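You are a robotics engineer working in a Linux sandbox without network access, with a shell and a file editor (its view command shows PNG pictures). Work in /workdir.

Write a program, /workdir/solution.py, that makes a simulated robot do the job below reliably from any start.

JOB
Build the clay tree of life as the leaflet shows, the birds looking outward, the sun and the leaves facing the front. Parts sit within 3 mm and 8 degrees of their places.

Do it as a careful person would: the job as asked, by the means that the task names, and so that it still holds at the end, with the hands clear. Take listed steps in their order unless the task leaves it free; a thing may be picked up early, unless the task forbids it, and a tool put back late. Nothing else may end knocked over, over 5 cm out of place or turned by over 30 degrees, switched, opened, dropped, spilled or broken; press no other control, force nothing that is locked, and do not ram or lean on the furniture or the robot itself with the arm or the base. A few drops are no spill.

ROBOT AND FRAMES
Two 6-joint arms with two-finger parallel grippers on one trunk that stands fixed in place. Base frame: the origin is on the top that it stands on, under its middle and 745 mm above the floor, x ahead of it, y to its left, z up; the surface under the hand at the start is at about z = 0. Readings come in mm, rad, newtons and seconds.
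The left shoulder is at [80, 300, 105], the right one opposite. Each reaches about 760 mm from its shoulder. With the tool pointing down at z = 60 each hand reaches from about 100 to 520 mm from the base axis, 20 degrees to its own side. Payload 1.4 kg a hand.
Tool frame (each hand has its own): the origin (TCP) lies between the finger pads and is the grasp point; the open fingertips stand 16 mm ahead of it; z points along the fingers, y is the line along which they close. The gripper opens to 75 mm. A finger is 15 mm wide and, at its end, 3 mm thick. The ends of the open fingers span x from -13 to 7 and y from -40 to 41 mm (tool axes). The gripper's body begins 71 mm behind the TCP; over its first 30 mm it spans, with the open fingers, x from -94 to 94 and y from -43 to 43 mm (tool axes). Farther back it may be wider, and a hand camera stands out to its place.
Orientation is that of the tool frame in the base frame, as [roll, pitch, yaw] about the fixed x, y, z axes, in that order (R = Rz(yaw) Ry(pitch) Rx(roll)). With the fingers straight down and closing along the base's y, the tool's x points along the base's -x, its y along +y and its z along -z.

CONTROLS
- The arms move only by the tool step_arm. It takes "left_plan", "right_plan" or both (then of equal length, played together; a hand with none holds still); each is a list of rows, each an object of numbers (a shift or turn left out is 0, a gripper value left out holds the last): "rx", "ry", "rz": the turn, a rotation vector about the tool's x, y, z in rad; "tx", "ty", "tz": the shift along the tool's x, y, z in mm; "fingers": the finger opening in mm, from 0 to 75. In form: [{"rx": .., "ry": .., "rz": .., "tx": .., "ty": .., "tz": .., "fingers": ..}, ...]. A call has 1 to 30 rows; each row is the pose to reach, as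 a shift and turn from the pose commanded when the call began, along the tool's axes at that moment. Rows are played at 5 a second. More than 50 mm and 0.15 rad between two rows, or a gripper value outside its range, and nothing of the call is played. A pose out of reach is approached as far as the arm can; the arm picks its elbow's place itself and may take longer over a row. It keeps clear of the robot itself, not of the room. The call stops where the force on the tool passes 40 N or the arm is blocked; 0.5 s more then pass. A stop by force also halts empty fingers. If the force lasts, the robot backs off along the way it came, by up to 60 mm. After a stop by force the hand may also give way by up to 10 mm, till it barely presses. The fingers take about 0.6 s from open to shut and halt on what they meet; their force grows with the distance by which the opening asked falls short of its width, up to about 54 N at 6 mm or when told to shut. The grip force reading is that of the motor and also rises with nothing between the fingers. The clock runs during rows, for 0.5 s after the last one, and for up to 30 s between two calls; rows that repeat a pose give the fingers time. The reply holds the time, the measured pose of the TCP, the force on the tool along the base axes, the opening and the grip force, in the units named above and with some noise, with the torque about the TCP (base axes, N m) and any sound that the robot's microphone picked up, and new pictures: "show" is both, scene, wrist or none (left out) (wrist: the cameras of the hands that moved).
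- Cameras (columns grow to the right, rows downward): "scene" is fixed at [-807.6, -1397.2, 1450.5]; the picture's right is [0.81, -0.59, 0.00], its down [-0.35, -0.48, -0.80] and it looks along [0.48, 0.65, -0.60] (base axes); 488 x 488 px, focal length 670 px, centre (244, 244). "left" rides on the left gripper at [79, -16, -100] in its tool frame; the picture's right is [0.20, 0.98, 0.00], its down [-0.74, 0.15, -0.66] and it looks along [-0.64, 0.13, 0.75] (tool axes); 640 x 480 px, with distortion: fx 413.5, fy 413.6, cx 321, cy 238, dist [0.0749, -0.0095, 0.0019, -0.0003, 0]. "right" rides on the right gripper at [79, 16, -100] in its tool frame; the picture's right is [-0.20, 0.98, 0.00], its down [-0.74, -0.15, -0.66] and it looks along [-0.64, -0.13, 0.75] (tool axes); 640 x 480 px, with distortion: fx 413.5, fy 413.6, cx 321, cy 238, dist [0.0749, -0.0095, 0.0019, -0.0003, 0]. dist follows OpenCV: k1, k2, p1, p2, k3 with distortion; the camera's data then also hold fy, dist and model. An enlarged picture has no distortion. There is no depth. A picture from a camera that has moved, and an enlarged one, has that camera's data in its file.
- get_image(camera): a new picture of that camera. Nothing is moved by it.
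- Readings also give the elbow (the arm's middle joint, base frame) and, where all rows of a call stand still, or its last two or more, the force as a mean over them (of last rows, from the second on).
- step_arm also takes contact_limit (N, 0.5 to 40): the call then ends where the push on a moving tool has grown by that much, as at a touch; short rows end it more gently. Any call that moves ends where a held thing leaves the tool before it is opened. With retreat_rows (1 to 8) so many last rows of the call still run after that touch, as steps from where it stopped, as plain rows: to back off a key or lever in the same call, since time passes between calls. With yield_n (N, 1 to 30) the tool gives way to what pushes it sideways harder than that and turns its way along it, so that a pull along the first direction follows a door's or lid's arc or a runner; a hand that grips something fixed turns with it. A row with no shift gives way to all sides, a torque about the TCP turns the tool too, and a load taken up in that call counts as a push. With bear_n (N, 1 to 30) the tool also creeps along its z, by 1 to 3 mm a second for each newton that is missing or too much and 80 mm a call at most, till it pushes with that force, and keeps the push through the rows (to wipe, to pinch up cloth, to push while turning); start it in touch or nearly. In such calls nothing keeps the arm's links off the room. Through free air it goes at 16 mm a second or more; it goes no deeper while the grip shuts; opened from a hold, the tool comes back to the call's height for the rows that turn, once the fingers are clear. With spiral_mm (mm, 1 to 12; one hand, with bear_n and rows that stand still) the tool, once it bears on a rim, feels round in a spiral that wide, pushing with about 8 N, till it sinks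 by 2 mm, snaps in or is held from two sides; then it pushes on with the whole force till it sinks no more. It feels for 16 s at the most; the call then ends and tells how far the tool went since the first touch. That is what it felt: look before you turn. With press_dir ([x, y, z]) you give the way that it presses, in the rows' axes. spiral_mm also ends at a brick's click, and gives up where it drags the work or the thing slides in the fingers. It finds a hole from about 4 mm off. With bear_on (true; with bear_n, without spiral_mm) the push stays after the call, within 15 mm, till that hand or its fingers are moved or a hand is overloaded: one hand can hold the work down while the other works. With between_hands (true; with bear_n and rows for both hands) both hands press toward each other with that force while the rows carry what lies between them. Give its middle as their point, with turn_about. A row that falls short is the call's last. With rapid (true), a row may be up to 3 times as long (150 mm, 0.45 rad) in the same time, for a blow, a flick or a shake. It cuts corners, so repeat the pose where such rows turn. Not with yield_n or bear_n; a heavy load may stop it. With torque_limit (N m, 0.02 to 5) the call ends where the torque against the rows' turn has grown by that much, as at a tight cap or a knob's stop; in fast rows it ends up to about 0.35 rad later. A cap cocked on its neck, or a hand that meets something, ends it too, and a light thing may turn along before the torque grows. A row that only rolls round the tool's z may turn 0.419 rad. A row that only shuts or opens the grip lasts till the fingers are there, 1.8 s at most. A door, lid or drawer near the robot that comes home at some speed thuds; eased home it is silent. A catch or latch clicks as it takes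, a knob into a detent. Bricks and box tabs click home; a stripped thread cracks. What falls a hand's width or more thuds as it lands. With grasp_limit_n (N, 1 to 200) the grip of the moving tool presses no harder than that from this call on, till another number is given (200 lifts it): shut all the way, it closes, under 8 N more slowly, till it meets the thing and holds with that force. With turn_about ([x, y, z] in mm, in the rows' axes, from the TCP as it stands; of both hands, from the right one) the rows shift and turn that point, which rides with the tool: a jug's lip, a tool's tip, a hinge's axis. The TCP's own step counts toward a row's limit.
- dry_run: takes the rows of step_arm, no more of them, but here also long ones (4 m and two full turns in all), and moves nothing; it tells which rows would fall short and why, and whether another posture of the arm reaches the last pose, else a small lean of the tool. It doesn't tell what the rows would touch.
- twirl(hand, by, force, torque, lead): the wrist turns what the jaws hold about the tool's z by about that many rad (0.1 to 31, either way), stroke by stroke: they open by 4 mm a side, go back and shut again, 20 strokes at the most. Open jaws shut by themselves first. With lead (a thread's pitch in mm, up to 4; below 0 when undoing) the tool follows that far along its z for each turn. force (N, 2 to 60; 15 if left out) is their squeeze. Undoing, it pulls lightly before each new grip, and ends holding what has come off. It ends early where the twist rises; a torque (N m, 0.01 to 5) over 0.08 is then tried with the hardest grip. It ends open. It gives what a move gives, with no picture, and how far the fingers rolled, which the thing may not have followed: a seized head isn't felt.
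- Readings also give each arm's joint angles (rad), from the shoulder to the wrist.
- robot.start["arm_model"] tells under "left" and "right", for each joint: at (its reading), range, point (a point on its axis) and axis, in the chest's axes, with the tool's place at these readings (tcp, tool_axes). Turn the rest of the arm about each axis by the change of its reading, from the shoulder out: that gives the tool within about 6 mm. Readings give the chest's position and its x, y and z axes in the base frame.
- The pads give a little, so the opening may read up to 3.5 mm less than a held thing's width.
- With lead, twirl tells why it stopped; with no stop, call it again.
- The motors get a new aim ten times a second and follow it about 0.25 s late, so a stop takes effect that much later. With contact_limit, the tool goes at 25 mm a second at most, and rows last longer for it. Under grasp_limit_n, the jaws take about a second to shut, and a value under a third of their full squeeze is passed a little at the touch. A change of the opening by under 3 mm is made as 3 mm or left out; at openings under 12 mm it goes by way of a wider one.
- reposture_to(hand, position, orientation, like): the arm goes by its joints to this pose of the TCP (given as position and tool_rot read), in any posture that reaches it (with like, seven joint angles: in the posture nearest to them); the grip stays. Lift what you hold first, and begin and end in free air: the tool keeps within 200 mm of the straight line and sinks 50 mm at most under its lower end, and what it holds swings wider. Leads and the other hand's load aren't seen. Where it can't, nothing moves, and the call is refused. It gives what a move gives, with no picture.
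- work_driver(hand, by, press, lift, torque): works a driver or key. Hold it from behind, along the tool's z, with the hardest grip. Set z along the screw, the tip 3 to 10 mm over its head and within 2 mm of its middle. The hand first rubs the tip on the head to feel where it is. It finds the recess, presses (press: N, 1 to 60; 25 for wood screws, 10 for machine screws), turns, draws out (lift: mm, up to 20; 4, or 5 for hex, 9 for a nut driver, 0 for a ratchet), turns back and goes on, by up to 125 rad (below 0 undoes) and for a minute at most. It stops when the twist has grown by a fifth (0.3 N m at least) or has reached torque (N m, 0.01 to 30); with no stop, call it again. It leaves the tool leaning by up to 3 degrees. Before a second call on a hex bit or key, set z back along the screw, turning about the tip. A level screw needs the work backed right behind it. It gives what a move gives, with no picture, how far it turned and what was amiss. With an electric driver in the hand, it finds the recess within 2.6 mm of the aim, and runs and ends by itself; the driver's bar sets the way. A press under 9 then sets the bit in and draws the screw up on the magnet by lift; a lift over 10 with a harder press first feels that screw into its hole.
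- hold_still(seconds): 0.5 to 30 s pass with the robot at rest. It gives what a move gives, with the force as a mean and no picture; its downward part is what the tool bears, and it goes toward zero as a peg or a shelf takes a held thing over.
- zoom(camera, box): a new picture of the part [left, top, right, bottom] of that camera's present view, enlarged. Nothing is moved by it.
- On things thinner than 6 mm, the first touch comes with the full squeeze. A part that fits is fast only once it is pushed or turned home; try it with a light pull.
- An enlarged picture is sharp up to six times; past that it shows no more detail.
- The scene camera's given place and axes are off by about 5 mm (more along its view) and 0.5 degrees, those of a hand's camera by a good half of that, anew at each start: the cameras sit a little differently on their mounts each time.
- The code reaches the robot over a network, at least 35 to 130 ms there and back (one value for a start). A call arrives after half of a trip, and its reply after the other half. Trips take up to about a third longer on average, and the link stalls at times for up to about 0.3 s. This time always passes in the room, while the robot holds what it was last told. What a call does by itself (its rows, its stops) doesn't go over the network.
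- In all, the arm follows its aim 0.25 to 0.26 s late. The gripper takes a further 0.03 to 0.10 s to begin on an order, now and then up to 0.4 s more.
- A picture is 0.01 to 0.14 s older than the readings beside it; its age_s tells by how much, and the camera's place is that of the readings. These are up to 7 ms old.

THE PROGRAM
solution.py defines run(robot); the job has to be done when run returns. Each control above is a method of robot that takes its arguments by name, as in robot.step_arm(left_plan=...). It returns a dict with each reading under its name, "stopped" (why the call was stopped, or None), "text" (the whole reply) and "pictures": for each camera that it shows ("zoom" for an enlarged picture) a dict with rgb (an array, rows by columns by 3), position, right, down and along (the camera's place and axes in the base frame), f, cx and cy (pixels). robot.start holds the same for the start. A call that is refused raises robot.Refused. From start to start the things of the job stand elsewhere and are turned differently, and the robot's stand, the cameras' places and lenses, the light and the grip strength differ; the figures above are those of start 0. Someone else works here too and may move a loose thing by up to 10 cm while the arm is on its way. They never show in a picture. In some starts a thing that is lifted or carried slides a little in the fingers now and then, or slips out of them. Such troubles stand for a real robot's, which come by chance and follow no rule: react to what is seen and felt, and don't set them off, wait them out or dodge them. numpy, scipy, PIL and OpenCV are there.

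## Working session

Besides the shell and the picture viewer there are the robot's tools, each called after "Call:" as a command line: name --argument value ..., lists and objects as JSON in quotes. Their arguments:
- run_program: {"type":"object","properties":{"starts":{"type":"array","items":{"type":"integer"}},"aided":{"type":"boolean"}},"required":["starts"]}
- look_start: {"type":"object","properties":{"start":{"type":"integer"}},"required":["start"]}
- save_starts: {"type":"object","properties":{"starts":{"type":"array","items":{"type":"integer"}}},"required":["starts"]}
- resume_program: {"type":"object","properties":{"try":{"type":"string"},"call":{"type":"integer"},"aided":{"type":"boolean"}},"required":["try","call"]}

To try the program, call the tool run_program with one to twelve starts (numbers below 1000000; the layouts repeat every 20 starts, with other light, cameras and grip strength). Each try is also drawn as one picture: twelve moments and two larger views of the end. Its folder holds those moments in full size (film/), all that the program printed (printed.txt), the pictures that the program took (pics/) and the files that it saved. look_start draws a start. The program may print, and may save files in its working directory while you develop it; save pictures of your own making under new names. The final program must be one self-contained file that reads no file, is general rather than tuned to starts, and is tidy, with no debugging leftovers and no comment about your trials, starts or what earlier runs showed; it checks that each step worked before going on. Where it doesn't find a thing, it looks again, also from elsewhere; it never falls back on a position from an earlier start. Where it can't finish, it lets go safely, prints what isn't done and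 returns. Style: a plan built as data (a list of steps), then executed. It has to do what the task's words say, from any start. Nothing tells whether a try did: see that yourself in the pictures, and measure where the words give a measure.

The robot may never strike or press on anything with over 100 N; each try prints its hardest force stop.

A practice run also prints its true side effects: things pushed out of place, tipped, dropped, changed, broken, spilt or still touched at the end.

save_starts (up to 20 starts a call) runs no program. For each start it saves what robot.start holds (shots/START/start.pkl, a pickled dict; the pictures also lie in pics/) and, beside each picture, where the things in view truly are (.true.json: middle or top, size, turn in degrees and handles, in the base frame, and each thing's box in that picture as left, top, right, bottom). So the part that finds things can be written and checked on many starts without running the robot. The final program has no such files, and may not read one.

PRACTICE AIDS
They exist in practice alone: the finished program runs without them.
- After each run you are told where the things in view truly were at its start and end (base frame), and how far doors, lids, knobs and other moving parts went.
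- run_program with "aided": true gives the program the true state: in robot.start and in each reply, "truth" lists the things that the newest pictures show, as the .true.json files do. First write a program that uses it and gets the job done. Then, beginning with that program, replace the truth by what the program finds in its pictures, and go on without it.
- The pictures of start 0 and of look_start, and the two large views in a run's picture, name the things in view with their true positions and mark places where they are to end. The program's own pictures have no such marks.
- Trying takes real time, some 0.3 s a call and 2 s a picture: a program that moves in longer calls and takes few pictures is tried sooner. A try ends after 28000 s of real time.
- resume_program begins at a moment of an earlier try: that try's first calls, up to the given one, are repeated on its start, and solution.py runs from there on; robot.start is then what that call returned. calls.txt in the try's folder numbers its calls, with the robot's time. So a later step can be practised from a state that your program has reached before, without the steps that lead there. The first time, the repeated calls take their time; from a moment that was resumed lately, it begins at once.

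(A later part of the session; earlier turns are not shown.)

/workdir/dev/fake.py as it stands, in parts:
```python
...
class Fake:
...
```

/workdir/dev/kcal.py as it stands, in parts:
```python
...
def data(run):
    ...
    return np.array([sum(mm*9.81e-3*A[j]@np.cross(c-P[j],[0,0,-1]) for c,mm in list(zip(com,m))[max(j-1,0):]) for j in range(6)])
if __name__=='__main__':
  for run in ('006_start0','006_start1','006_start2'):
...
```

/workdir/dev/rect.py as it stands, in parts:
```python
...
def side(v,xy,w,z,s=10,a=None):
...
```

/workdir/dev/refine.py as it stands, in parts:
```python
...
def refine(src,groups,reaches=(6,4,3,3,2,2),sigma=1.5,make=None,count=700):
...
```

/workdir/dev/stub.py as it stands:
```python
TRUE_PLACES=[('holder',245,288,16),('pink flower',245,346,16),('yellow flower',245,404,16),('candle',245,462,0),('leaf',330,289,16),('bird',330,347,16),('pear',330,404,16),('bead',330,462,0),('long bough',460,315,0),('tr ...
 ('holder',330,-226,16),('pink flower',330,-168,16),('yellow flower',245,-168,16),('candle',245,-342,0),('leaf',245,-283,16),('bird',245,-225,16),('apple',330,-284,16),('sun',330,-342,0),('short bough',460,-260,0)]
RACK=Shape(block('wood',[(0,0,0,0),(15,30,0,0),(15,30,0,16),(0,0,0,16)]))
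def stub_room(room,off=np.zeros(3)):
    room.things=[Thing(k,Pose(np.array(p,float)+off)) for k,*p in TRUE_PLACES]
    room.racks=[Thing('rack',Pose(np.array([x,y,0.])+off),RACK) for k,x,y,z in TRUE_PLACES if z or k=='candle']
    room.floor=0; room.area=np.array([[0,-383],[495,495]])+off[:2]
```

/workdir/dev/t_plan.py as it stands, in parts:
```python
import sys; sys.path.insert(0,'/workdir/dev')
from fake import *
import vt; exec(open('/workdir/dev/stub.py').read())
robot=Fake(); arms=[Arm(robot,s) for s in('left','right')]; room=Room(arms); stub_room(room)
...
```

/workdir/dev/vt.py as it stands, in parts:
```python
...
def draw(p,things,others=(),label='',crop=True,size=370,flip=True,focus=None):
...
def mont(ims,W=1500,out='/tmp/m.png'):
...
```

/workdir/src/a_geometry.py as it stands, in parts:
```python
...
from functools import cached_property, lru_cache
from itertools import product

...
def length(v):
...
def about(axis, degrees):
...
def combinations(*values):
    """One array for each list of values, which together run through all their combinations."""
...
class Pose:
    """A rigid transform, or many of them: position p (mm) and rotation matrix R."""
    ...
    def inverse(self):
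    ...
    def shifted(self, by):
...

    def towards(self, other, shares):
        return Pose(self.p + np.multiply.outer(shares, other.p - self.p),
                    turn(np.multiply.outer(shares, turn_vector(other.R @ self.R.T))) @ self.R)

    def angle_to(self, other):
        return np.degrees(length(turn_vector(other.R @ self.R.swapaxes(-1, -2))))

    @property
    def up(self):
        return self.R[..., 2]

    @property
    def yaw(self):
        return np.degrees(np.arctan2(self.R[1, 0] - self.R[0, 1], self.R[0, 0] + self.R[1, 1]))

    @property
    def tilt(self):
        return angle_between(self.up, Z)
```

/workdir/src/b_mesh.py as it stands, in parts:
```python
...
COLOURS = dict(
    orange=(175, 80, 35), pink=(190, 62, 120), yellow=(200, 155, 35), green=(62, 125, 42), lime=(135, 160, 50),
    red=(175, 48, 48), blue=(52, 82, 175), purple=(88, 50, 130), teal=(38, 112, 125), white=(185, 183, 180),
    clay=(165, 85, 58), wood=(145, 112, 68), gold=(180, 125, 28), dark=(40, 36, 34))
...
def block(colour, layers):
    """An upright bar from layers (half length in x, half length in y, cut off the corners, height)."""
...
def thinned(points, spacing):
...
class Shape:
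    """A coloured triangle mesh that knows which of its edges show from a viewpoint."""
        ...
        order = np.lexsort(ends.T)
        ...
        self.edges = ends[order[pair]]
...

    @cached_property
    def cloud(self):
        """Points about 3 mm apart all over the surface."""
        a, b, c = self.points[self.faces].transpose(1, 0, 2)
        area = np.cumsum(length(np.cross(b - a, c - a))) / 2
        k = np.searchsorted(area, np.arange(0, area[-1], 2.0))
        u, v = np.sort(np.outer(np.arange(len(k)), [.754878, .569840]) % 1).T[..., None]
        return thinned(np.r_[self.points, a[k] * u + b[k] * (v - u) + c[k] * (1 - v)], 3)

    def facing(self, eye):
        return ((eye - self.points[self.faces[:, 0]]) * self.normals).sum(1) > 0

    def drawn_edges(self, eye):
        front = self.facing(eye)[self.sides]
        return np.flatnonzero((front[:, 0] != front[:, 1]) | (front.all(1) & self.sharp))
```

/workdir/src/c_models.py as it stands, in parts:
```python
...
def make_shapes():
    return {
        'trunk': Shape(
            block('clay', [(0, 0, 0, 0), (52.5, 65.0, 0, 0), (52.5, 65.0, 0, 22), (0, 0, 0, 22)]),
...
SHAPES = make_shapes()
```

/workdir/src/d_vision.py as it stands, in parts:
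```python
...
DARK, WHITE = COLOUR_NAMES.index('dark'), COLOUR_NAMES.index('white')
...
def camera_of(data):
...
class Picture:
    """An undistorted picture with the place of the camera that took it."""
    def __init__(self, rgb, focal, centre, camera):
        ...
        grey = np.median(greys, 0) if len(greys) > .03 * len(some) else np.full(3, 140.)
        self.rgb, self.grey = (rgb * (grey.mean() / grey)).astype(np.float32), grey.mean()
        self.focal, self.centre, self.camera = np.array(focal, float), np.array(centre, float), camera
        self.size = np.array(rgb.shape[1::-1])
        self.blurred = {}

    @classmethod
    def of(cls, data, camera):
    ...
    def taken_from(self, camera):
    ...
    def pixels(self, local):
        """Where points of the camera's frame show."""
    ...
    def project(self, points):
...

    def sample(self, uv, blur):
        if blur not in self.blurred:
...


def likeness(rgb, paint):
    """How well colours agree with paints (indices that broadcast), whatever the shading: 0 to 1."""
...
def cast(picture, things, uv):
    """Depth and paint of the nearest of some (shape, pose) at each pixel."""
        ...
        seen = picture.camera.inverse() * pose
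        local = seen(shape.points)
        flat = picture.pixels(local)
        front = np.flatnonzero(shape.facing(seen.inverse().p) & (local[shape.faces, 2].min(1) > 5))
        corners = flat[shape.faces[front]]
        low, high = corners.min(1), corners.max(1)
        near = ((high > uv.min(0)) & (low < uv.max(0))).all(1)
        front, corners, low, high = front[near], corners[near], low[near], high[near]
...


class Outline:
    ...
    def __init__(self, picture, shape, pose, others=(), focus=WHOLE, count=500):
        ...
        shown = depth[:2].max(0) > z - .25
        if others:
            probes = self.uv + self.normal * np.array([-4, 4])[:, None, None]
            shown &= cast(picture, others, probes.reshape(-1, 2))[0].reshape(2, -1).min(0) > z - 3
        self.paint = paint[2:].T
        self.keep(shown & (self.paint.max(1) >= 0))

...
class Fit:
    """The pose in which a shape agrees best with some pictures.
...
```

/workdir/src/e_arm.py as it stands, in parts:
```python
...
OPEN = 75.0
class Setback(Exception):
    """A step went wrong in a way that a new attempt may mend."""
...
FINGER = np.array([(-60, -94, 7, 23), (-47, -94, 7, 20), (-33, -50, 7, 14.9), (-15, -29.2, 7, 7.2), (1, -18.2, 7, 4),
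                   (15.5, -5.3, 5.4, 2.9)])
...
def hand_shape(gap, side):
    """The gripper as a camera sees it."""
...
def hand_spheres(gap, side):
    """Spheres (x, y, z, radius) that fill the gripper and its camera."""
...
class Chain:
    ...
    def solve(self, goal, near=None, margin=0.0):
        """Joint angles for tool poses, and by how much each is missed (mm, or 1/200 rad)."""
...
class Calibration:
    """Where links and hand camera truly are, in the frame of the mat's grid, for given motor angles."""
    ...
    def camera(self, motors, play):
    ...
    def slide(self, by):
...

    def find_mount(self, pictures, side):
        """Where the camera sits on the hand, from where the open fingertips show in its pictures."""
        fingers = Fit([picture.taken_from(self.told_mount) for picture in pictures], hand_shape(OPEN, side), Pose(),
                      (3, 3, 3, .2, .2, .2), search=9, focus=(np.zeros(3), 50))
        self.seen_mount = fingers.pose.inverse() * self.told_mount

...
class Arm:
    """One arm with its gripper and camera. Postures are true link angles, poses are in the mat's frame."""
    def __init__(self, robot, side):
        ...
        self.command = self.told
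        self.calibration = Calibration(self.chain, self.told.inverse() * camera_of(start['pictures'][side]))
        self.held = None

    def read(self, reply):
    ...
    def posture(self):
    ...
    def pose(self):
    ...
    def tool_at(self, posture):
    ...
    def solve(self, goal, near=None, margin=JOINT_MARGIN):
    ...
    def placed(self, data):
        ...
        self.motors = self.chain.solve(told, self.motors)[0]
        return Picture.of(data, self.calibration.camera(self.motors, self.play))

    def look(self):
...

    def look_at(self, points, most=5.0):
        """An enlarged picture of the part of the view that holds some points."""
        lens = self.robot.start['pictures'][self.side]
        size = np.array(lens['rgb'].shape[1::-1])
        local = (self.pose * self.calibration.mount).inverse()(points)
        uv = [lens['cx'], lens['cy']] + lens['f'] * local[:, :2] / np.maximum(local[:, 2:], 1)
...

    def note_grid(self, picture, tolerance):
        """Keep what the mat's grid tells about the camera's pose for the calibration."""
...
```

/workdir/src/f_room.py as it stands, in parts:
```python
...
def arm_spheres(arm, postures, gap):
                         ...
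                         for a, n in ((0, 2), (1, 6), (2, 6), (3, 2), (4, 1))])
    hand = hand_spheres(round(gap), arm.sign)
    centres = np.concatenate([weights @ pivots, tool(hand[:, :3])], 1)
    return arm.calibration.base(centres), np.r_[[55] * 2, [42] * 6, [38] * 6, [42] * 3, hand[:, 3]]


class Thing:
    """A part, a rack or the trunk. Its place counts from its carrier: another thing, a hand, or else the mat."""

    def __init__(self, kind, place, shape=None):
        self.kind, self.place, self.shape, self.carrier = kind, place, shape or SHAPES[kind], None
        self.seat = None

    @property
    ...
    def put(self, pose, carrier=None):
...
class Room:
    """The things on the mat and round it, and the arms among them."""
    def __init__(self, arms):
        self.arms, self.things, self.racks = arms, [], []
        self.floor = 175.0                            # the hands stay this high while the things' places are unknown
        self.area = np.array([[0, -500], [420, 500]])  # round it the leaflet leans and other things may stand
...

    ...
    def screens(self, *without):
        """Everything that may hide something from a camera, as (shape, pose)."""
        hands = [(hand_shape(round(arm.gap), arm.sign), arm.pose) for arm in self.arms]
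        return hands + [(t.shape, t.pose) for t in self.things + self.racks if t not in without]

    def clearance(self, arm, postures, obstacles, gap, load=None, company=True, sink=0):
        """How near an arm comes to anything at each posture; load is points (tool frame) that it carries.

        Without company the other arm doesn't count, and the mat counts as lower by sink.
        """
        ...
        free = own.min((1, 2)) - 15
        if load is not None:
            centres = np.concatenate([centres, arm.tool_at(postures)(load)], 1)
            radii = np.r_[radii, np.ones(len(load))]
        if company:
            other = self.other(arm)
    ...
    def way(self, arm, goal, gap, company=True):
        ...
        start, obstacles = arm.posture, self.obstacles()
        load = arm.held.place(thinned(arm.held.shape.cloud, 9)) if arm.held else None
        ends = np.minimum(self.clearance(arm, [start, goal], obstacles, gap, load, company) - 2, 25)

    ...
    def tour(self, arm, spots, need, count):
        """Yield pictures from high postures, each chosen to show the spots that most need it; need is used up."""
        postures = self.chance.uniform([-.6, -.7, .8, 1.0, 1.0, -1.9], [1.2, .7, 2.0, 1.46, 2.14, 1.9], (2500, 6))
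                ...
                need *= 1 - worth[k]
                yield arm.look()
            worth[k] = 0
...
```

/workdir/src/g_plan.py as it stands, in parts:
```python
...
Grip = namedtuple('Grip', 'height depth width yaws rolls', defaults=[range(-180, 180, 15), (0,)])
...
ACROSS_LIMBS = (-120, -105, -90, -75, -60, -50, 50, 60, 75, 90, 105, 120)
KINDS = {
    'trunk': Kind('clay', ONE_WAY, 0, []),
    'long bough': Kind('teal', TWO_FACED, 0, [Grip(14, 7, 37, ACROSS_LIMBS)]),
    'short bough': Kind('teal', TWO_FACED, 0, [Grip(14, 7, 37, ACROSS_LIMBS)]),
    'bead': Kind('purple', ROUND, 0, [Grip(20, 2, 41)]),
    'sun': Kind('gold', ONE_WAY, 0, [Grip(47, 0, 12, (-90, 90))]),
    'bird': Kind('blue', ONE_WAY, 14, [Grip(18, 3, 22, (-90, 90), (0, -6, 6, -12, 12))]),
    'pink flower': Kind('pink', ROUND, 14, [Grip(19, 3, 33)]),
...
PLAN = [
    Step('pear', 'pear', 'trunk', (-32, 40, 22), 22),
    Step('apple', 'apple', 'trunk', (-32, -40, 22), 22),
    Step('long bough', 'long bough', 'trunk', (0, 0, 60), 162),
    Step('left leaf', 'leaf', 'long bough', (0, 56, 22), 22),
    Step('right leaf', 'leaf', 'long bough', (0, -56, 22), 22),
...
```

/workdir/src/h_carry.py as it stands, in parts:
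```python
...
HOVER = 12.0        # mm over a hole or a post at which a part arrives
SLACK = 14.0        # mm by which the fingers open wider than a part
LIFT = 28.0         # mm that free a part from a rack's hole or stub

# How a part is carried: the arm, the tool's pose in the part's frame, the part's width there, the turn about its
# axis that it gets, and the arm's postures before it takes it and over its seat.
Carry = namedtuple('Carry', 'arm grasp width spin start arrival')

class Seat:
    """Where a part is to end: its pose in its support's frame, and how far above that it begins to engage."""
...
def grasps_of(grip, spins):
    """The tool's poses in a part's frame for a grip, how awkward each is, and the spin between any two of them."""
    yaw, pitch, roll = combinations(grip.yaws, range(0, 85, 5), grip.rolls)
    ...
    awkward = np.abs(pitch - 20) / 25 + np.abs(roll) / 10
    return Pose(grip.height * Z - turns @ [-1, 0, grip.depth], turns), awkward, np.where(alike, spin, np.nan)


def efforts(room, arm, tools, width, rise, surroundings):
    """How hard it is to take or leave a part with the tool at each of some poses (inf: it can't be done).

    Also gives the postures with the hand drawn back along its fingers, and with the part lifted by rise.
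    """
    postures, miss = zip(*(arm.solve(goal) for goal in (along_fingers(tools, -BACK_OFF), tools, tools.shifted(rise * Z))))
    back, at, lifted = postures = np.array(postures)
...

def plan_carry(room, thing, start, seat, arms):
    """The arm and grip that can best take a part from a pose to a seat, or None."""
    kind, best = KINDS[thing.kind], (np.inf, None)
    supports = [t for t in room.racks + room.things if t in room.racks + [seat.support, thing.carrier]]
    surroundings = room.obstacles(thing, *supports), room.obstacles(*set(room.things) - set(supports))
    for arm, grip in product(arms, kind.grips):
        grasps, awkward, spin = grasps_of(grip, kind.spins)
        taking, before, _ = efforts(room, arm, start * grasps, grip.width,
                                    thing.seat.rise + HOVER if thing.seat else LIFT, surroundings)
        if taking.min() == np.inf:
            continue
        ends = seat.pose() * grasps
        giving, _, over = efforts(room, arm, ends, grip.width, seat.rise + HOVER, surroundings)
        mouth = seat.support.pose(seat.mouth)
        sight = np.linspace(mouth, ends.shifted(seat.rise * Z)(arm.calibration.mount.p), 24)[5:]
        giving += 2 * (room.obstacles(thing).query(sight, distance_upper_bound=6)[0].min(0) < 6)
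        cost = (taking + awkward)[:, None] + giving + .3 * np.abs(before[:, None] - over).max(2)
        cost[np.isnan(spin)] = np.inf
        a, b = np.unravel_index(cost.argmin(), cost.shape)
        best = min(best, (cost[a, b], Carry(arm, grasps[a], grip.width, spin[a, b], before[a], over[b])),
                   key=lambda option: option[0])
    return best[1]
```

```bash
cd /workdir
python3 - <<'E'
s=open('/workdir/src/d_vision.py').read()
s=s.replace('''        self.blurred = {}

''','''        self.blurred, self.hands = {}, []     # hands: the (shape, pose in the camera's frame) that hide part of the view

''',1)
s=s.replace('''        if others:
            probes = self.uv + self.normal * np.array([-4, 4])[:, None, None]
            shown &= cast(picture, others, probes.reshape(-1, 2))[0].reshape(2, -1).min(0) > z - 3
''','''        probes = self.uv + self.normal * np.array([-4, 4])[:, None, None]
        screens = [*others, *((hand, picture.camera * place) for hand, place in picture.hands)]
        shown &= cast(picture, screens, probes.reshape(-1, 2))[0].reshape(2, -1).min(0) > z - 3
''')
s=s.replace('''        local = seen(shape.points)
        flat = picture.pixels(local)
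        front = np.flatnonzero(shape.facing(seen.inverse().p) & (local[shape.faces, 2].min(1) > 5))
''','''        local = seen(shape.points)
        flat = picture.pixels(local)
        if (flat.min(0) > uv.max(0)).any() or (flat.max(0) < uv.min(0)).any():
            continue
        front = np.flatnonzero(shape.facing(seen.inverse().p) & (local[shape.faces, 2].min(1) > 5))
''')
s=s.replace('''    def sample(self, uv, blur):''','''    @cached_property
    def uncovered(self):
        """A mask of the pixels that no hand covers."""
        mask = np.ones(self.size[::-1], np.uint8)
        for shape, place in self.hands:
            corners = place(shape.points)[shape.faces]
            for triangle in self.pixels(corners[corners[..., 2].min(1) > 5]):
                cv2.fillConvexPoly(mask, triangle.astype(np.int32), 0)
        return cv2.erode(mask, np.ones((7, 7), np.uint8), borderValue=0) > 0

    def shows(self, points):
        u, v = np.clip(self.project(points), 0, self.size - 1).astype(int).T
        return self.uncovered[v, u]

    def sample(self, uv, blur):''')
open('/workdir/src/d_vision.py','w').write(s)

s=open('/workdir/src/b_mesh.py').read()
s=s.replace('''    @cached_property
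    def cloud(self):
        """Points about 3 mm apart all over the surface."""
        a, b, c = self.points[self.faces].transpose(1, 0, 2)
        area = np.cumsum(length(np.cross(b - a, c - a))) / 2
        k = np.searchsorted(area, np.arange(0, area[-1], 2.0))
        u, v = np.sort(np.outer(np.arange(len(k)), [.754878, .569840]) % 1).T[..., None]
        return thinned(np.r_[self.points, a[k] * u + b[k] * (v - u) + c[k] * (1 - v)], 3)
''','''    def scatter(self, count):
        """Points strewn evenly over the surface, and the face of each."""
        a, b, c = self.points[self.faces].transpose(1, 0, 2)
        area = np.cumsum(length(np.cross(b - a, c - a)))
        k = np.searchsorted(area, (np.arange(count) + .5) / count * area[-1])
        u, v = np.sort(np.outer(np.arange(count), [.754878, .569840]) % 1).T[..., None]
        return a[k] * u + b[k] * (v - u) + c[k] * (1 - v), k

    @cached_property
    def cloud(self):
        """Points about 3 mm apart all over the surface."""
        return thinned(np.r_[self.points, self.scatter(30000)[0]], 3)
''')
open('/workdir/src/b_mesh.py','w').write(s)

s=open('/workdir/src/e_arm.py').read()
s=s.replace('''        return Picture.of(data, self.calibration.camera(self.motors, self.play))
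''','''        picture = Picture.of(data, self.calibration.camera(self.motors, self.play))
        picture.hands = [(hand_shape(round(self.gap), self.sign), self.calibration.mount.inverse())]
        return picture
''')
s=s.replace('''        fingers = Fit([picture.taken_from(self.told_mount) for picture in pictures], hand_shape(OPEN, side), Pose(),
                      (3, 3, 3, .2, .2, .2), search=9, focus=(np.zeros(3), 50))
''','''        fingers = Fit(pictures, hand_shape(OPEN, side), Pose(), (3, 3, 3, .2, .2, .2), search=9, focus=(np.zeros(3), 50))
''')
open('/workdir/src/e_arm.py','w').write(s)
E
cat > src/i_find.py <<'E'
# --------------------------------------------------------------------------- finding the things

RACK_TOP = 16.0
CELL = np.array([4.0, 4.0, 6.0])
CORNER, CELLS = np.array([120.0, -540.0, 2.0]), (100, 282, 13)
BARE = len(COLOURS)


def paint_maps(picture):
    """For every second pixel: its likeness to each paint, and last to the bare mat or table."""
    rgb = cv2.resize(picture.rgb, None, fx=.5, fy=.5, interpolation=cv2.INTER_AREA)
    maps = likeness(rgb[:, :, None], np.arange(len(COLOURS)))
    bare = np.maximum(maps[..., WHITE], maps[..., WOOD] * (np.ptp(rgb, axis=2) < .62 * rgb.max(2)))
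    maps[..., WHITE] *= np.clip((rgb.mean(2) / picture.grey - 1.05) / .15, 0, 1)
    return np.dstack([maps, bare]).astype(np.float32)


class Volume:
    """For each cell of the space over the mat: how well all pictures agree that it has each paint."""

    def __init__(self, pictures):
        cells = (CORNER + np.moveaxis(np.indices(CELLS), 0, -1) * CELL).reshape(-1, 3)
        total, weight = np.zeros((len(cells), BARE + 1), np.float32), np.zeros(len(cells), np.float32)
        for picture in pictures:
            k = np.flatnonzero(picture.shows(cells))
            u, v = (picture.project(cells[k]) / 2).astype(int).T
            near = np.minimum((350 / length(cells[k] - picture.camera.p)) ** 2, 1).astype(np.float32)
            total[k] += paint_maps(picture)[v, u] * near[:, None]
            weight[k] += near
        self.paints = (total / (weight[:, None] + .6)).reshape(*CELLS, -1).transpose(3, 2, 0, 1).copy()

    def places(self, shape, attitudes, count=8):
        """Where a shape, in one of some attitudes, best has its paints inside and not round it: the best poses."""
        points, faces = shape.scatter(150)
        paints, normals = shape.paint[faces], shape.normals[faces]
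        probes = np.stack([points - 2 * normals, points + 9 * normals])
        useful = (cKDTree(shape.cloud).query(probes[1])[0] > 6) & ~np.isin(paints, (WOOD, DARK))
        padded, scores = np.pad(self.paints, ((0, 0), (0, 0), (50, 50), (50, 50))), []
        for attitude in attitudes:
            cells = np.round((attitude(probes[:, useful]) - CORNER * Z) / CELL).astype(int) + [50, 50, 0]
            held = ((cells[..., 2] >= 0) & (cells[..., 2] < CELLS[2])).all(0)
            inside, outside = (np.mean([padded[paint, z, x:x + CELLS[0], y:y + CELLS[1]] for paint, (x, y, z)
                                        in zip(paints[useful][held], side[held])], 0) for side in cells)
            scores.append(inside - outside)
        best, which, found = np.max(scores, 0), np.argmax(scores, 0), []
        for _ in range(count):
            x, y = np.unravel_index(best.argmax(), best.shape)
            found.append((best[x, y], attitudes[which[x, y]].shifted((CORNER + CELL * [x, y, 0]) * [1, 1, 0])))
            best[max(x - 5, 0):x + 6, max(y - 5, 0):y + 6] = -1
        return found

    def bare_until(self, area, side):
        """How far the table beside an area is bare, to the right (0) or to the left (1)."""
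        (near, right), (far, left) = np.clip((area - CORNER[:2]) // CELL[:2], 0, CELLS[:2]).astype(int)
        strips = (self.paints[BARE, 0, near:far] > .3).mean(0) > .6
        outward = strips[left:] if side else strips[:right][::-1]
        return area[side, 1] + (2 * side - 1) * CELL[1] * np.argmin(np.r_[outward, False])


def attitudes_of(kind):
    """The ways that a kind of thing stands at the origin."""
    spins = len(KINDS[kind].spins)
    step = np.clip(200 / length(SHAPES[kind].points[:, :2]).max(), 2, 15)
    yaws = [0] if spins > 2 else np.arange(0, 360 / spins, step)
    return [Pose((RACK_TOP if KINDS[kind].peg else 0) * Z, about(Z, yaw)) for yaw in yaws]


def best_views(pictures, shape, pose, count=4):
    """The pictures that show a thing whole and from nearest."""
    points = pose(shape.cloud[::40])
    worth = [picture.shows(points).mean() ** 2 / length(points.mean(0) - picture.camera.p) for picture in pictures]
    return [pictures[k] for k in np.argsort(worth)[::-1][:count] if worth[k] > 0]
E
sed -i "s/^DARK, WHITE = .*/DARK, WHITE, WOOD = map(COLOUR_NAMES.index, ('dark', 'white', 'wood'))/" src/d_vision.py
cat > dev/t_find.py <<'E'
import sys; sys.path.insert(0,'/workdir/dev')
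from vt import *
exec(open('/workdir/dev/stub.py').read())
def load(run):
    S=pickle.load(open(f'/workdir/runs/{run}/survey.pkl','rb')); P={'left':[],'right':[]}
    for h in P:
        s=[e for e in S if e['side']==h]; m=Pose(s[0]['mp'],s[0]['mR']); sg=1 if h=='left' else -1
        pics=[Picture(e['rgb'],e['focal'],e['centre'],m) for e in s]
        f=Fit(pics[:4],hand_shape(75,sg),Pose(),(3,3,3,.2,.2,.2),search=9,focus=(np.zeros(3),50)); print(h,'fingers',f.pose.p,round(f.score,2))
        for p,e in zip(pics,s): p.camera=Pose(e['p'],e['R']); p.hands=[(hand_shape(75,sg),m.inverse()*f.pose)]
        P[h]=pics
    return P
if __name__=='__main__':
  for run in sys.argv[1:]:
    P=load(run); tr={}
    for h in P:
        t=time.time(); V=Volume(P[h]); t1=time.time(); c=V.places(SHAPES['trunk'],attitudes_of('trunk'),2); print(h,[(round(float(s),2),q.p,round(q.yaw)) for s,q in c],t1-t,time.time()-t1); tr[h]=c[0][1].p
    d=np.round((tr['left']-tr['right'])/20)*20
    for p in P['right']: p.camera=p.camera.shifted(d)
    off=tr['left']-[330,95,0]; pics=P['left']+P['right']; V=Volume(pics)
    for k in KINDS:
        t=time.time(); c=V.places(SHAPES[k],attitudes_of(k),4); t=time.time()-t; o=[]
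        for s,q in c:
            f=Fit(best_views(pics,SHAPES[k],q),SHAPES[k],q,(5,5,1,1,1,10 if len(KINDS[k].spins)<3 else .1),search=8)
            ok=any(kk==k and length(f.pose.p-off-pp)<9 for kk,*pp in TRUE_PLACES); o.append(f"{'*' if ok else ' '}{s:.2f}/{f.score:.2f}")
        print(f'{k:14}',*o,round(t,1))
    print([V.bare_until(np.array([[225,-371],[480,482]])+off[:2],s)-off[1] for s in(0,1)])
    mont([cv2.resize((np.clip(V.paints[c,z],0,1)*255).astype(np.uint8)[::-1,::-1,None].repeat(3,2),None,fx=2.6,fy=2.6) for c,z in((BARE,0),(WHITE,8),(WOOD,2),(0,5))])
E
time python3 dev/t_find.py 010_start5 010_start10
```

```text
left fingers [ 0.13 -0.93  0.49] 0.82
right fingers [ 1.62 -0.43  1.01] 0.82
left [(0.3, array([332.,  96.,   0.]), 177), (0.14, array([308.,  96.,   0.]), -3)] 1.1176121234893799 0.4281587600708008
right [(0.22, array([332.,  96.,   0.]), -178), (0.14, array([332.,  72.,   0.]), -176)] 0.9531769752502441 0.3152461051940918
trunk          *0.30/0.61  0.13/0.21  0.13/0.21  0.13/0.22 0.3
long bough     *0.35/0.60  0.17/0.20  0.16/0.15  0.16/0.18 0.3
short bough    *0.41/0.62  0.37/0.34  0.22/0.24  0.20/0.19 0.3
bead           *0.31/0.57  0.08/0.11  0.07/0.07  0.06/0.08 0.1
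sun            *0.43/0.54  0.29/0.19  0.20/0.13  0.19/0.21 0.1
bird           *0.45/0.64 *0.41/0.53  0.15/0.18  0.11/0.16 0.2
pink flower    *0.39/0.47 *0.31/0.52  0.08/0.06  0.08/0.02 0.1
yellow flower  *0.39/0.64 *0.28/0.44  0.14/0.18  0.09/0.09 0.1
holder         *0.41/0.64 *0.40/0.67  0.23/0.13  0.19/0.16 0.1
pear           *0.57/0.70  0.12/0.10  0.10/0.13  0.04/0.10 0.1
apple          *0.58/0.80  0.25/0.36  0.22/0.35  0.21/0.21 0.1
leaf           *0.48/0.42 *0.47/0.48  0.05/0.04  0.03/0.10 0.1
candle          0.24/0.32  0.22/0.31  0.21/0.31  0.20/0.22 0.0
[np.float64(-391.0), np.float64(590.0)]
left fingers [ 0.31  0.64 -2.83] 0.83
right fingers [-0.52  1.19  0.15] 0.82
left [(0.32, array([332.,  96.,   0.]), -3), (0.14, array([308.,  96.,   0.]), -3)] 1.085322618484497 0.39501047134399414
right [(0.3, array([336.,  96.,   0.]), 177), (0.14, array([336., 132.,   0.]), 177)] 1.0862722396850586 0.4372518062591553
trunk          *0.32/0.65  0.14/0.22  0.13/0.21  0.13/0.21 0.3
long bough     *0.36/0.49  0.17/0.19  0.17/0.24  0.17/0.15 0.2
short bough    *0.43/0.62  0.38/0.30  0.22/0.22  0.21/0.21 0.2
bead           *0.29/0.55  0.09/0.12  0.09/0.07  0.08/0.12 0.0
sun            *0.50/0.57  0.25/0.15  0.23/0.18  0.17/0.14 0.1
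bird           *0.46/0.53 *0.45/0.61  0.17/0.23  0.14/0.20 0.1
pink flower    *0.41/0.51 *0.32/0.44  0.10/0.02  0.09/0.05 0.0
yellow flower  *0.40/0.60 *0.31/0.47  0.23/0.24  0.11/0.07 0.0
holder         *0.44/0.65 *0.43/0.51  0.23/0.14  0.19/0.24 0.0
pear           *0.62/0.73  0.11/0.09  0.09/0.12  0.05/0.08 0.0
apple          *0.67/0.69  0.30/0.44  0.27/0.49  0.21/0.18 0.0
leaf           *0.56/0.50 *0.53/0.42  0.03/0.02  0.03/0.02 0.0
candle          0.31/0.32  0.29/0.33  0.26/0.33  0.26/0.35 0.0
[np.float64(-395.0), np.float64(590.0)]
real	0m50.629s
user	0m57.316s
sys	0m1.006s
```

View /tmp/m.png

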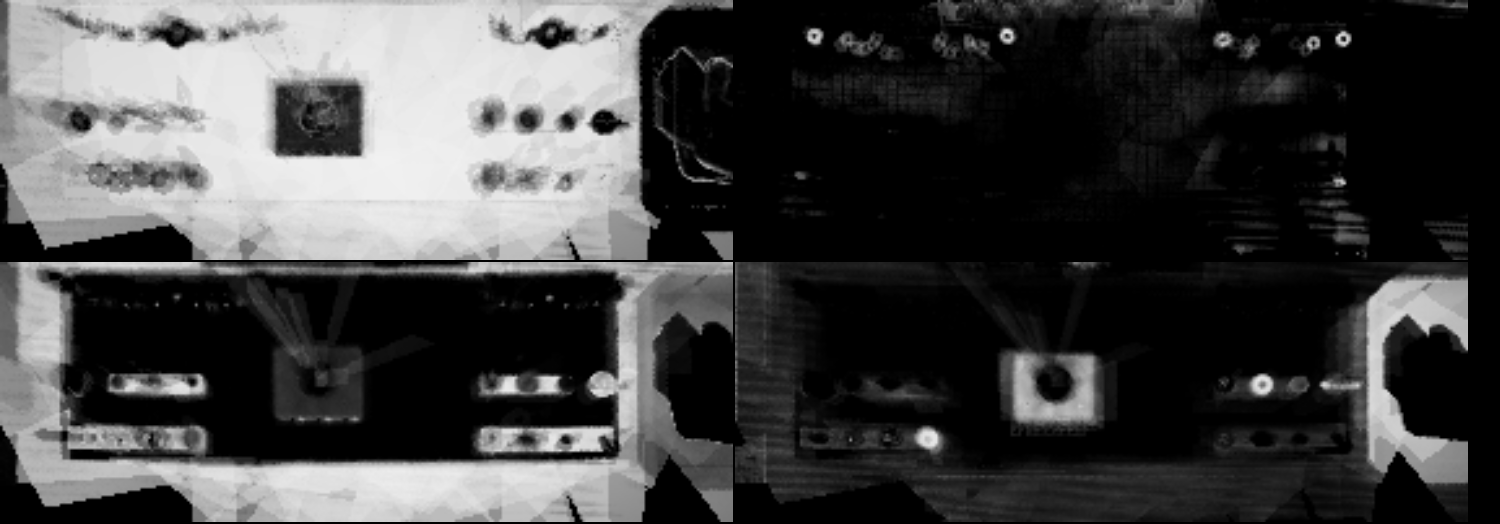

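```bash
cd /workdir && cat > /tmp/c1.py <<'E'
import sys; sys.path.insert(0,'/workdir/dev')
from t_find import *
ims=[]
for run in('010_start5','010_start10'):
    P=load(run); pics=P['left']+P['right']; V=Volume(pics); S=SHAPES['candle']
    print([(round(float(s),2),q.p[:2].astype(int).tolist()) for s,q in V.places(S,attitudes_of('candle'),16)])
    for y in(462,-342):
        q=Pose((247,y,0)); v=best_views(pics,S,q,6); f=Fit(v[:4],S,q,(5,5,1,1,1,.1),search=8); print(f.pose.p,f.scores)
        ims+=[draw(p,[(S,f.pose)],size=240) for p in v]
mont(ims,1500,'/tmp/m2.png')
E
python3 /tmp/c1.py
```

```text
left fingers [ 0.13 -0.93  0.49] 0.82
right fingers [ 1.62 -0.43  1.01] 0.82
[(0.24, [460, 368]), (0.22, [460, 416]), (0.21, [460, 264]), (0.2, [384, -268]), (0.18, [460, -356]), (0.17, [460, 460]), (0.16, [456, -308]), (0.16, [460, 168]), (0.15, [456, -164]), (0.15, [512, -132]), (0.15, [512, -100]), (0.13, [452, -204]), (0.12, [360, -252]), (0.11, [460, 216]), (0.1, [252, 520]), (0.1, [248, 476])]
[247.02 461.64   0.45] [0.69 0.02 0.04]
[ 246.69 -341.42    0.94] [0.69 0.4  0.72 0.63]
left fingers [ 0.31  0.64 -2.83] 0.83
right fingers [-0.52  1.19  0.15] 0.82
[(0.31, [456, -304]), (0.29, [460, -352]), (0.26, [460, 372]), (0.26, [460, 416]), (0.25, [236, -344]), (0.2, [456, -208]), (0.19, [460, 264]), (0.17, [456, -168]), (0.16, [292, -320]), (0.16, [512, 268]), (0.15, [460, 216]), (0.14, [512, -96]), (0.14, [460, 460]), (0.13, [296, -348]), (0.13, [460, 168]), (0.11, [512, -44])]
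[247.34 460.09   0.43] [0.58 0.69 0.03]
[ 244.71 -340.96    1.39] [0.74 0.53 0.63 0.57]
```

View /tmp/m2.png

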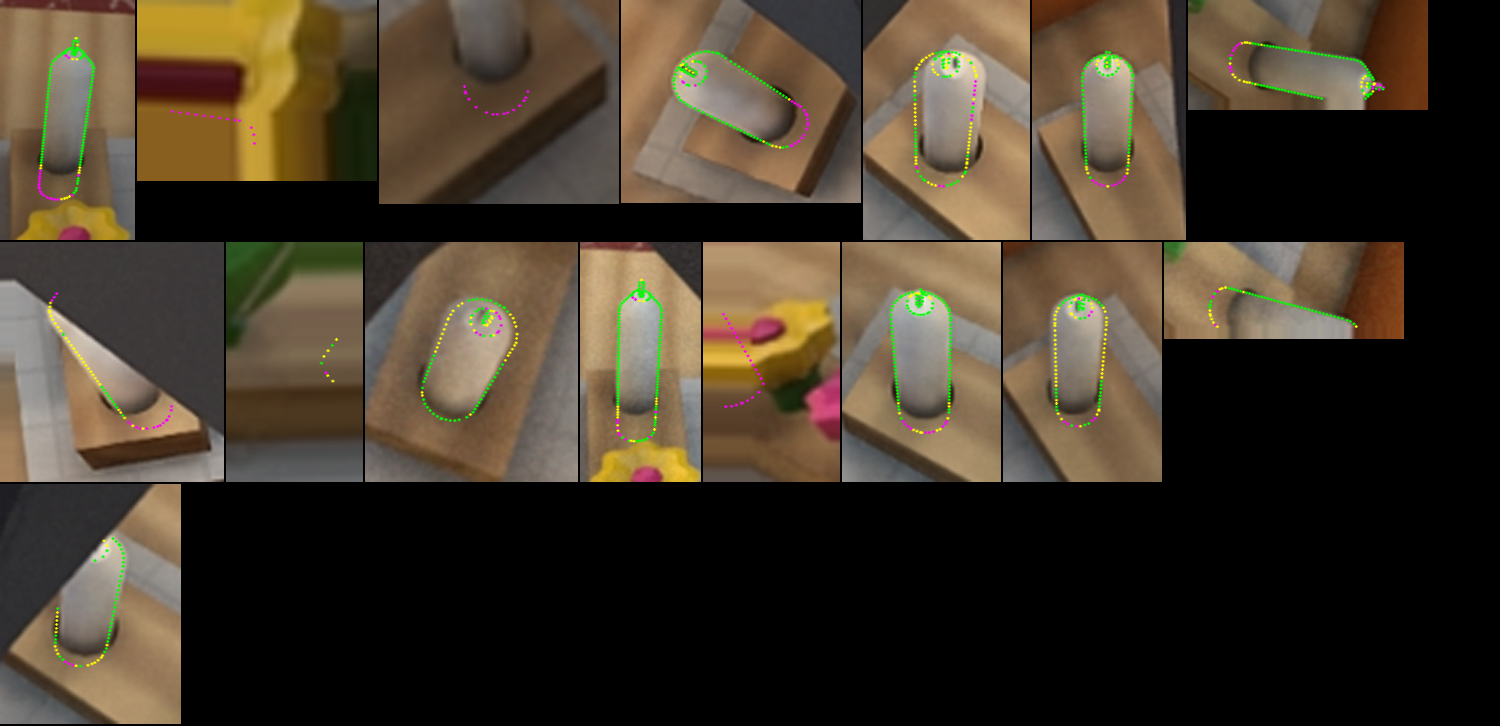

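```bash
cd /workdir && python3 - <<'E'
s=open('src/i_find.py').read()
s=s.replace('''    maps[..., WHITE] *= np.clip((rgb.mean(2) / picture.grey - 1.05) / .15, 0, 1)
''','''    narrow = cv2.morphologyEx(rgb[..., 2], cv2.MORPH_TOPHAT, cv2.getStructuringElement(cv2.MORPH_ELLIPSE, (17, 17)))
    maps[..., WHITE] *= np.clip(narrow / (rgb[..., 2] + 1) * 8 - .4, 0, 1)     # the mat is white too, but wide
''')
open('src/i_find.py','w').write(s)
s=open('src/d_vision.py').read()
s=s.replace("self.rgb, self.grey = (rgb * (grey.mean() / grey)).astype(np.float32), grey.mean()","self.rgb = (rgb * (grey.mean() / grey)).astype(np.float32)")
open('src/d_vision.py','w').write(s)
E
python3 /tmp/c1.py | grep '^\[('
```

```text
[(0.42, [220, 420]), (0.42, [328, -304]), (0.41, [244, -340]), (0.4, [220, 340]), (0.39, [220, 392]), (0.35, [220, -156]), (0.34, [220, 364]), (0.31, [248, 468]), (0.29, [512, 76]), (0.29, [512, 4]), (0.28, [512, -132]), (0.28, [456, -304]), (0.28, [456, 368]), (0.27, [512, -56]), (0.27, [456, 412]), (0.27, [512, 128])]
[(0.48, [328, -304]), (0.42, [248, 460]), (0.41, [452, -304]), (0.38, [220, 344]), (0.38, [244, -344]), (0.36, [220, 428]), (0.34, [512, 120]), (0.34, [456, 412]), (0.32, [220, 320]), (0.32, [452, 372]), (0.31, [220, 392]), (0.31, [512, 192]), (0.3, [460, -168]), (0.3, [512, -20]), (0.29, [512, 80]), (0.29, [348, -356])]
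```

```bash
cd /workdir && python3 - <<'E'
s=open('src/e_arm.py').read()
s=s.replace('''        self.calibration = Calibration(self.chain, self.told.inverse() * camera_of(start['pictures'][side]))
''','''        self.lens = start['pictures'][side]
        self.calibration = Calibration(self.chain, self.told.inverse() * camera_of(self.lens))
''')
s=s.replace('''        lens = self.robot.start['pictures'][self.side]
        size = np.array(lens['rgb'].shape[1::-1])
''','''        lens, size = self.lens, np.array(self.lens['rgb'].shape[1::-1])
''')
s=s.replace("def look_at(self, points, most=5.0):","def look_at(self, points, most=4.0):")
s=s.replace('''    def find_mount(self, pictures, side):
        """Where the camera sits on the hand, from where the open fingertips show in its pictures."""
''','''    def find_mount(self, pictures, side):
        """Where the camera sits on the hand, from where the open fingertips show in its pictures."""
        pictures = [Picture(p.rgb, p.focal, p.centre, self.told_mount) for p in pictures]
''')
a=s.index('    def note_grid')
s=s[:a].rstrip()+'\n\n\n'
open('src/e_arm.py','w').write(s)

s=open('src/f_room.py').read()
s=s.replace('''        hands = [(hand_shape(round(arm.gap), arm.sign), arm.pose) for arm in self.arms]
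        return hands + [(t.shape, t.pose) for t in self.things + self.racks if t not in without]
''','''        hands = [(hand_shape(round(arm.gap), arm.sign), arm.pose) for arm in self.arms if arm not in without]
        return hands + [(t.shape, t.pose) for t in self.things + self.racks if t not in without]
''')
s=s.replace('''    def clearance(self, arm, postures, obstacles, gap, load=None, company=True, sink=0):
        """How near an arm comes to anything at each posture; load is points (tool frame) that it carries.
''','''    def clearance(self, arm, postures, obstacles, gap, company=True, sink=0):
        """How near an arm and what it holds come to anything at each posture.
''')
s=s.replace('''        if load is not None:
            centres = np.concatenate([centres, arm.tool_at(postures)(load)], 1)
            radii = np.r_[radii, np.ones(len(load))]
''','')
s=s.replace('''    hand = hand_spheres(round(gap), arm.sign)
''','''    hand = hand_spheres(round(gap), arm.sign)
    if arm.held:
        hand = np.r_[hand, np.insert(arm.held.place(thinned(arm.held.shape.cloud, 9)), 3, 1, axis=1)]
''')
s=s.replace('''        load = arm.held.place(thinned(arm.held.shape.cloud, 9)) if arm.held else None
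''','')
s=s.replace("gap, load, company)","gap, company)")
s=s.replace('''    @property
    def cloud(self):
        return self.pose(self.shape.cloud)
''','''    @property
    def cloud(self):
        return self.pose(self.shape.cloud)

    def box(self, margin):
        """The corners of a box round it."""
        return self.pose(list(product(*zip(self.shape.points.min(0) - margin, self.shape.points.max(0) + margin))))
''')
s=s.replace('''        """Yield pictures from high postures, each chosen to show the spots that most need it; need is used up."""''','''        """Take a camera to high places, each chosen to show the spots that most need it; need is used up."""''')
s=s.replace("yield arm.look()","yield arm.look()")
open('src/f_room.py','w').write(s)

s=open('src/g_plan.py').read()
s=s.replace("Grip(14, 7, 37, ACROSS_LIMBS)","Grip(15, 9, 37, ACROSS_LIMBS)").replace("(0, -6, 6, -12, 12)","(0, -6, 6)")
open('src/g_plan.py','w').write(s)

s=open('src/h_carry.py').read()
s=s.replace("LIFT = 28.0 ","DROP = 1.5          # mm over its seat at which a part is let go\nLIFT = 28.0 ")
s=s.replace("Carry = namedtuple('Carry', 'arm grasp width spin start arrival')","Carry = namedtuple('Carry', 'cost thing arm grasp width start arrival')")
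s=s.replace('''# How a part is carried: the arm, the tool's pose in the part's frame, the part's width there, the turn about its
# axis that it gets, and the arm's postures before it takes it and over its seat.''','''# How a part is carried: how hard that is, the part, the arm, the tool's pose in the part's frame, the part's width
# there, and the arm's postures before it takes the part and over the seat.''')
s=s.replace('''how awkward each is, and the spin between any two of them."""''','''how awkward each is, and which two of them are as good as one."""''')
s=s.replace("awkward, np.where(alike, spin, np.nan)","awkward, alike")
s=s.replace('''def efforts(room, arm, tools, width, rise, surroundings):
    """How hard it is to take or leave a part with the tool at each of some poses (inf: it can't be done).

    Also gives the postures with the hand drawn back along its fingers, and with the part lifted by rise.
    """
''','''def efforts(room, arm, pose, grasps, width, rise, cloud):
    """How hard it is to take or leave a part at a pose with each of some grasps (inf: it can't be done).

    Also gives the postures with the hand drawn back along its fingers, and with the part lifted by rise.
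    What the part stands on may be nearly touched, the rest of the cloud needs more room.
    """
    tools, under = pose * grasps, length(cloud - pose.p) < 24
    surroundings = [cKDTree(np.vstack([points, -1e3 * Z]), balanced_tree=False) for points in (cloud[~under], cloud[under])]
''')
a=s.index('def plan_carry')
s=s[:a]+'''def plan_carry(room, thing, start, seat, arms):
    """The arm and grip that can best take a part from a pose to a seat."""
    kind, obstacles, best = KINDS[thing.kind], room.obstacles(thing), Carry(np.inf, thing, *[None] * 5)
    for arm, grip in product(arms, kind.grips):
        grasps, awkward, alike = grasps_of(grip, kind.spins)
        lift = thing.seat.rise + HOVER if thing.seat else LIFT
        taking, before, _ = efforts(room, arm, start, grasps, grip.width, lift, obstacles.data)
        if (taking + awkward).min() >= best.cost:
            continue
        giving, _, over = efforts(room, arm, seat.pose(DROP), grasps, grip.width, seat.rise + HOVER, obstacles.data)
        cameras = (seat.pose(seat.rise) * grasps)(arm.calibration.mount.p)
        sight = np.linspace(seat.support.pose(seat.mouth), cameras, 24)[6:]
        giving += 2 * (obstacles.query(sight, distance_upper_bound=4)[0].min(0) < 4)
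        cost = np.where(alike, (taking + awkward)[:, None] + giving + .3 * np.abs(before[:, None] - over).max(2), np.inf)
        a, b = np.unravel_index(cost.argmin(), cost.shape)
        if cost[a, b] < best.cost:
            best = Carry(cost[a, b], thing, arm, grasps[a], grip.width, before[a], over[b])
    return best


def free_spots(room, thing):
    """Seats on the bare mat, between the things, on which a part may stand for a while."""
    obstacles = room.obstacles(thing)
    low = np.min([t.pose.p for t in room.things + room.racks], 0)
    x, y = combinations(np.arange(low[0], room.area[1, 0] - 30, 30), np.arange(low[1], room.area[1, 1], 30))
    spots = np.c_[x, y, 0 * x]
    spots = spots[cKDTree(obstacles.data[:, :2]).query(spots[:, :2])[0] > 45]
    for spot in spots[np.argsort(np.abs(spots[:, 1]) + .5 * np.abs(spots[:, 0] - 280))]:
        yield Seat(room.mat, Pose(spot, about(Z, thing.pose.yaw)), 0, 0)


def plan_detour(room, thing, seat):
    """A place to set a part down, from which another grip or the other arm can take it on, and the carry there."""
    options = []
    for stop in islice(free_spots(room, thing), 30):
        onward = plan_carry(room, thing, stop.pose(), seat, room.arms)
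        if onward.cost < np.inf:
            carry = plan_carry(room, thing, thing.pose, stop, room.arms)
            options += [(carry.cost + onward.cost, stop, carry)] * (carry.cost < np.inf)
        if len(options) == 5:
            break
    if not options:
        raise Setback(f'no grip brings the {thing.kind} to its place')
    return min(options, key=lambda option: option[0])[1:]


'''
s=s.replace("* (carry.cost < np.inf)","* bool(carry.cost < np.inf)")
open('src/h_carry.py','w').write(s)
s=open('src/f_room.py').read()
s=s.replace('''        self.arms, self.things, self.racks = arms, [], []
''','''        self.arms, self.things, self.racks, self.mat = arms, [], [], Thing('mat', Pose())
''')
s=s.replace('''    def __init__(self, kind, place, shape=None):
        self.kind, self.place, self.shape, self.carrier = kind, place, shape or SHAPES[kind], None
        self.seat = None
''','''    def __init__(self, kind, place):
        self.kind, self.place, self.carrier, self.seat = kind, place, None, None

    @property
    def shape(self):
        return SHAPES[self.kind]
''')
open('src/f_room.py','w').write(s)
s=open('src/c_models.py').read()
s=s.replace("""        'trunk': Shape(""","""        'rack': Shape(block('wood', [(0, 0, 0, 0), (15, 30, 0, 0), (15, 30, 0, 16), (0, 0, 0, 16)])),
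        'trunk': Shape(""")
open('src/c_models.py','w').write(s)
s=open('src/a_geometry.py').read()
s=s.replace('from itertools import product','from itertools import islice, product')
open('src/a_geometry.py','w').write(s)
s=open('dev/stub.py').read()
s=s.replace(",RACK)",")").replace("[[0,-383],[495,495]]","[[0,-392],[495,580]]")
open('dev/stub.py','w').write(s)
E
cat > dev/t_plan.py <<'E'
import sys; sys.path.insert(0,'/workdir/dev')
from fake import *
import vt; exec(open('/workdir/dev/stub.py').read())
robot=Fake(); arms=[Arm(robot,s) for s in('left','right')]; room=Room(arms); stub_room(room)
for a in arms: a.calibration.values[20]=-9/15; a.calibration.slide([0,0])
named={'trunk':room.things[9]}
def show(name,c,seat,dt):
    g=c.grasp; z=g.up; pitch=np.degrees(np.arccos(-z[2])); yw=lambda g:round(np.degrees(np.arctan2(-g.R[0,1],g.R[1,1]))); th=c.thing
    ob=room.obstacles(th); e=c.arm.tool_at(c.arrival).shifted(-(seat.rise+HOVER)*Z)
    fr=[round(room.clearance(c.arm,c.arm.solve(P)[0],ob,c.width+SLACK,company=False)[0],1) for P in (th.pose*g,e)]
    print(f'{name:20}{c.cost:.1f}',th.pose.p[:2].round(),c.arm.side,'yaw',yw(th.pose*g),'->',yw(e),'pitch',round(pitch),'roll',round(np.degrees(np.arcsin(g.R[2,1]))),'w',c.width,'free',*fr,round(dt,1))
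for st in PLAN:
    seat=Seat(named[st.onto],Pose(st.at,about(Z,st.yaw)),st.mouth-st.at[2]+KINDS[st.kind].peg,KINDS[st.kind].peg); t=time.time()
    cs=[plan_carry(room,th,th.pose,seat,arms) for th in room.things if th.kind==st.kind and not th.seat]; c=min(cs,key=lambda c:c.cost); th=c.thing
    if c.cost==np.inf:
        stop,c=plan_detour(room,th,seat); show(' detour',c,stop,time.time()-t); th.put(stop.pose()); c=plan_carry(room,th,th.pose,seat,arms)
    show(st.name,c,seat,time.time()-t)
    th.put(seat.pose(),seat.support); th.seat=seat; named[st.name]=th
E
python3 dev/t_plan.py
```

```text
pear                2.3 [330. 404.] left yaw 90 -> 75 pitch 0 roll 0 w 24 free 7.3 6.5 2.0
apple               4.1 [ 330. -284.] right yaw -75 -> 45 pitch 35 roll 0 w 25.5 free 6.7 4.9 1.6
long bough          3.9 [460. 315.] left yaw -75 -> -75 pitch 45 roll 0 w 37 free 6.1 3.7 1.3
left leaf           2.4 [ 245. -283.] left yaw -90 -> -90 pitch 40 roll 0 w 9 free 10.5 12.2 0.6
right leaf          5.1 [330. 289.] left yaw 90 -> -90 pitch 15 roll 0 w 9 free 4.5 11.9 0.2
left pink flower    0.7 [245. 346.] left yaw 90 -> -60 pitch 20 roll 0 w 33 free 10.7 14.8 4.4
right pink flower   0.2 [ 330. -168.] right yaw 90 -> 90 pitch 20 roll 0 w 33 free 10.7 14.8 2.8
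left holder         0.3 [245. 288.] left yaw -75 -> -45 pitch 20 roll 0 w 24.5 free 13.3 16.5 5.8
right holder        0.2 [ 330. -226.] right yaw 60 -> 60 pitch 20 roll 0 w 24.5 free 12.1 16.6 3.9
bead                1.8 [330. 462.] left yaw 105 -> 0 pitch 35 roll 0 w 41 free 5.4 9.3 1.0
short bough         3.5 [ 460. -260.] right yaw -75 -> 105 pitch 40 roll 0 w 37 free 6.1 13.0 0.8
 detour             1.1 [ 330. -342.] right yaw 90 -> 90 pitch 0 roll 0 w 12 free 20.0 21.7 8.6
sun                 1.2 [245. -12.] right yaw 90 -> 90 pitch 40 roll 0 w 12 free 14.0 16.7 9.2
left yellow flower  1.4 [ 245. -168.] left yaw -90 -> -75 pitch 35 roll 0 w 33 free 10.8 15.0 2.9
right yellow flower 2.3 [245. 404.] left yaw 90 -> -75 pitch 25 roll 0 w 33 free 10.9 10.6 1.3Traceback (most recent call last):
  File "/workdir/dev/t_plan.py", line 16, in <module>
    stop,c=plan_detour(room,th,seat); show(' detour',c,stop,time.time()-t); th.put(stop.pose()); c=plan_carry(room,th,th.pose,seat,arms)
           ~~~~~~~~~~~^^^^^^^^^^^^^^
  File "/workdir/src/h_carry.py", line 108, in plan_detour
    raise Setback(f'no grip brings the {thing.kind} to its place')
vt.Setback: no grip brings the bird to its place
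```

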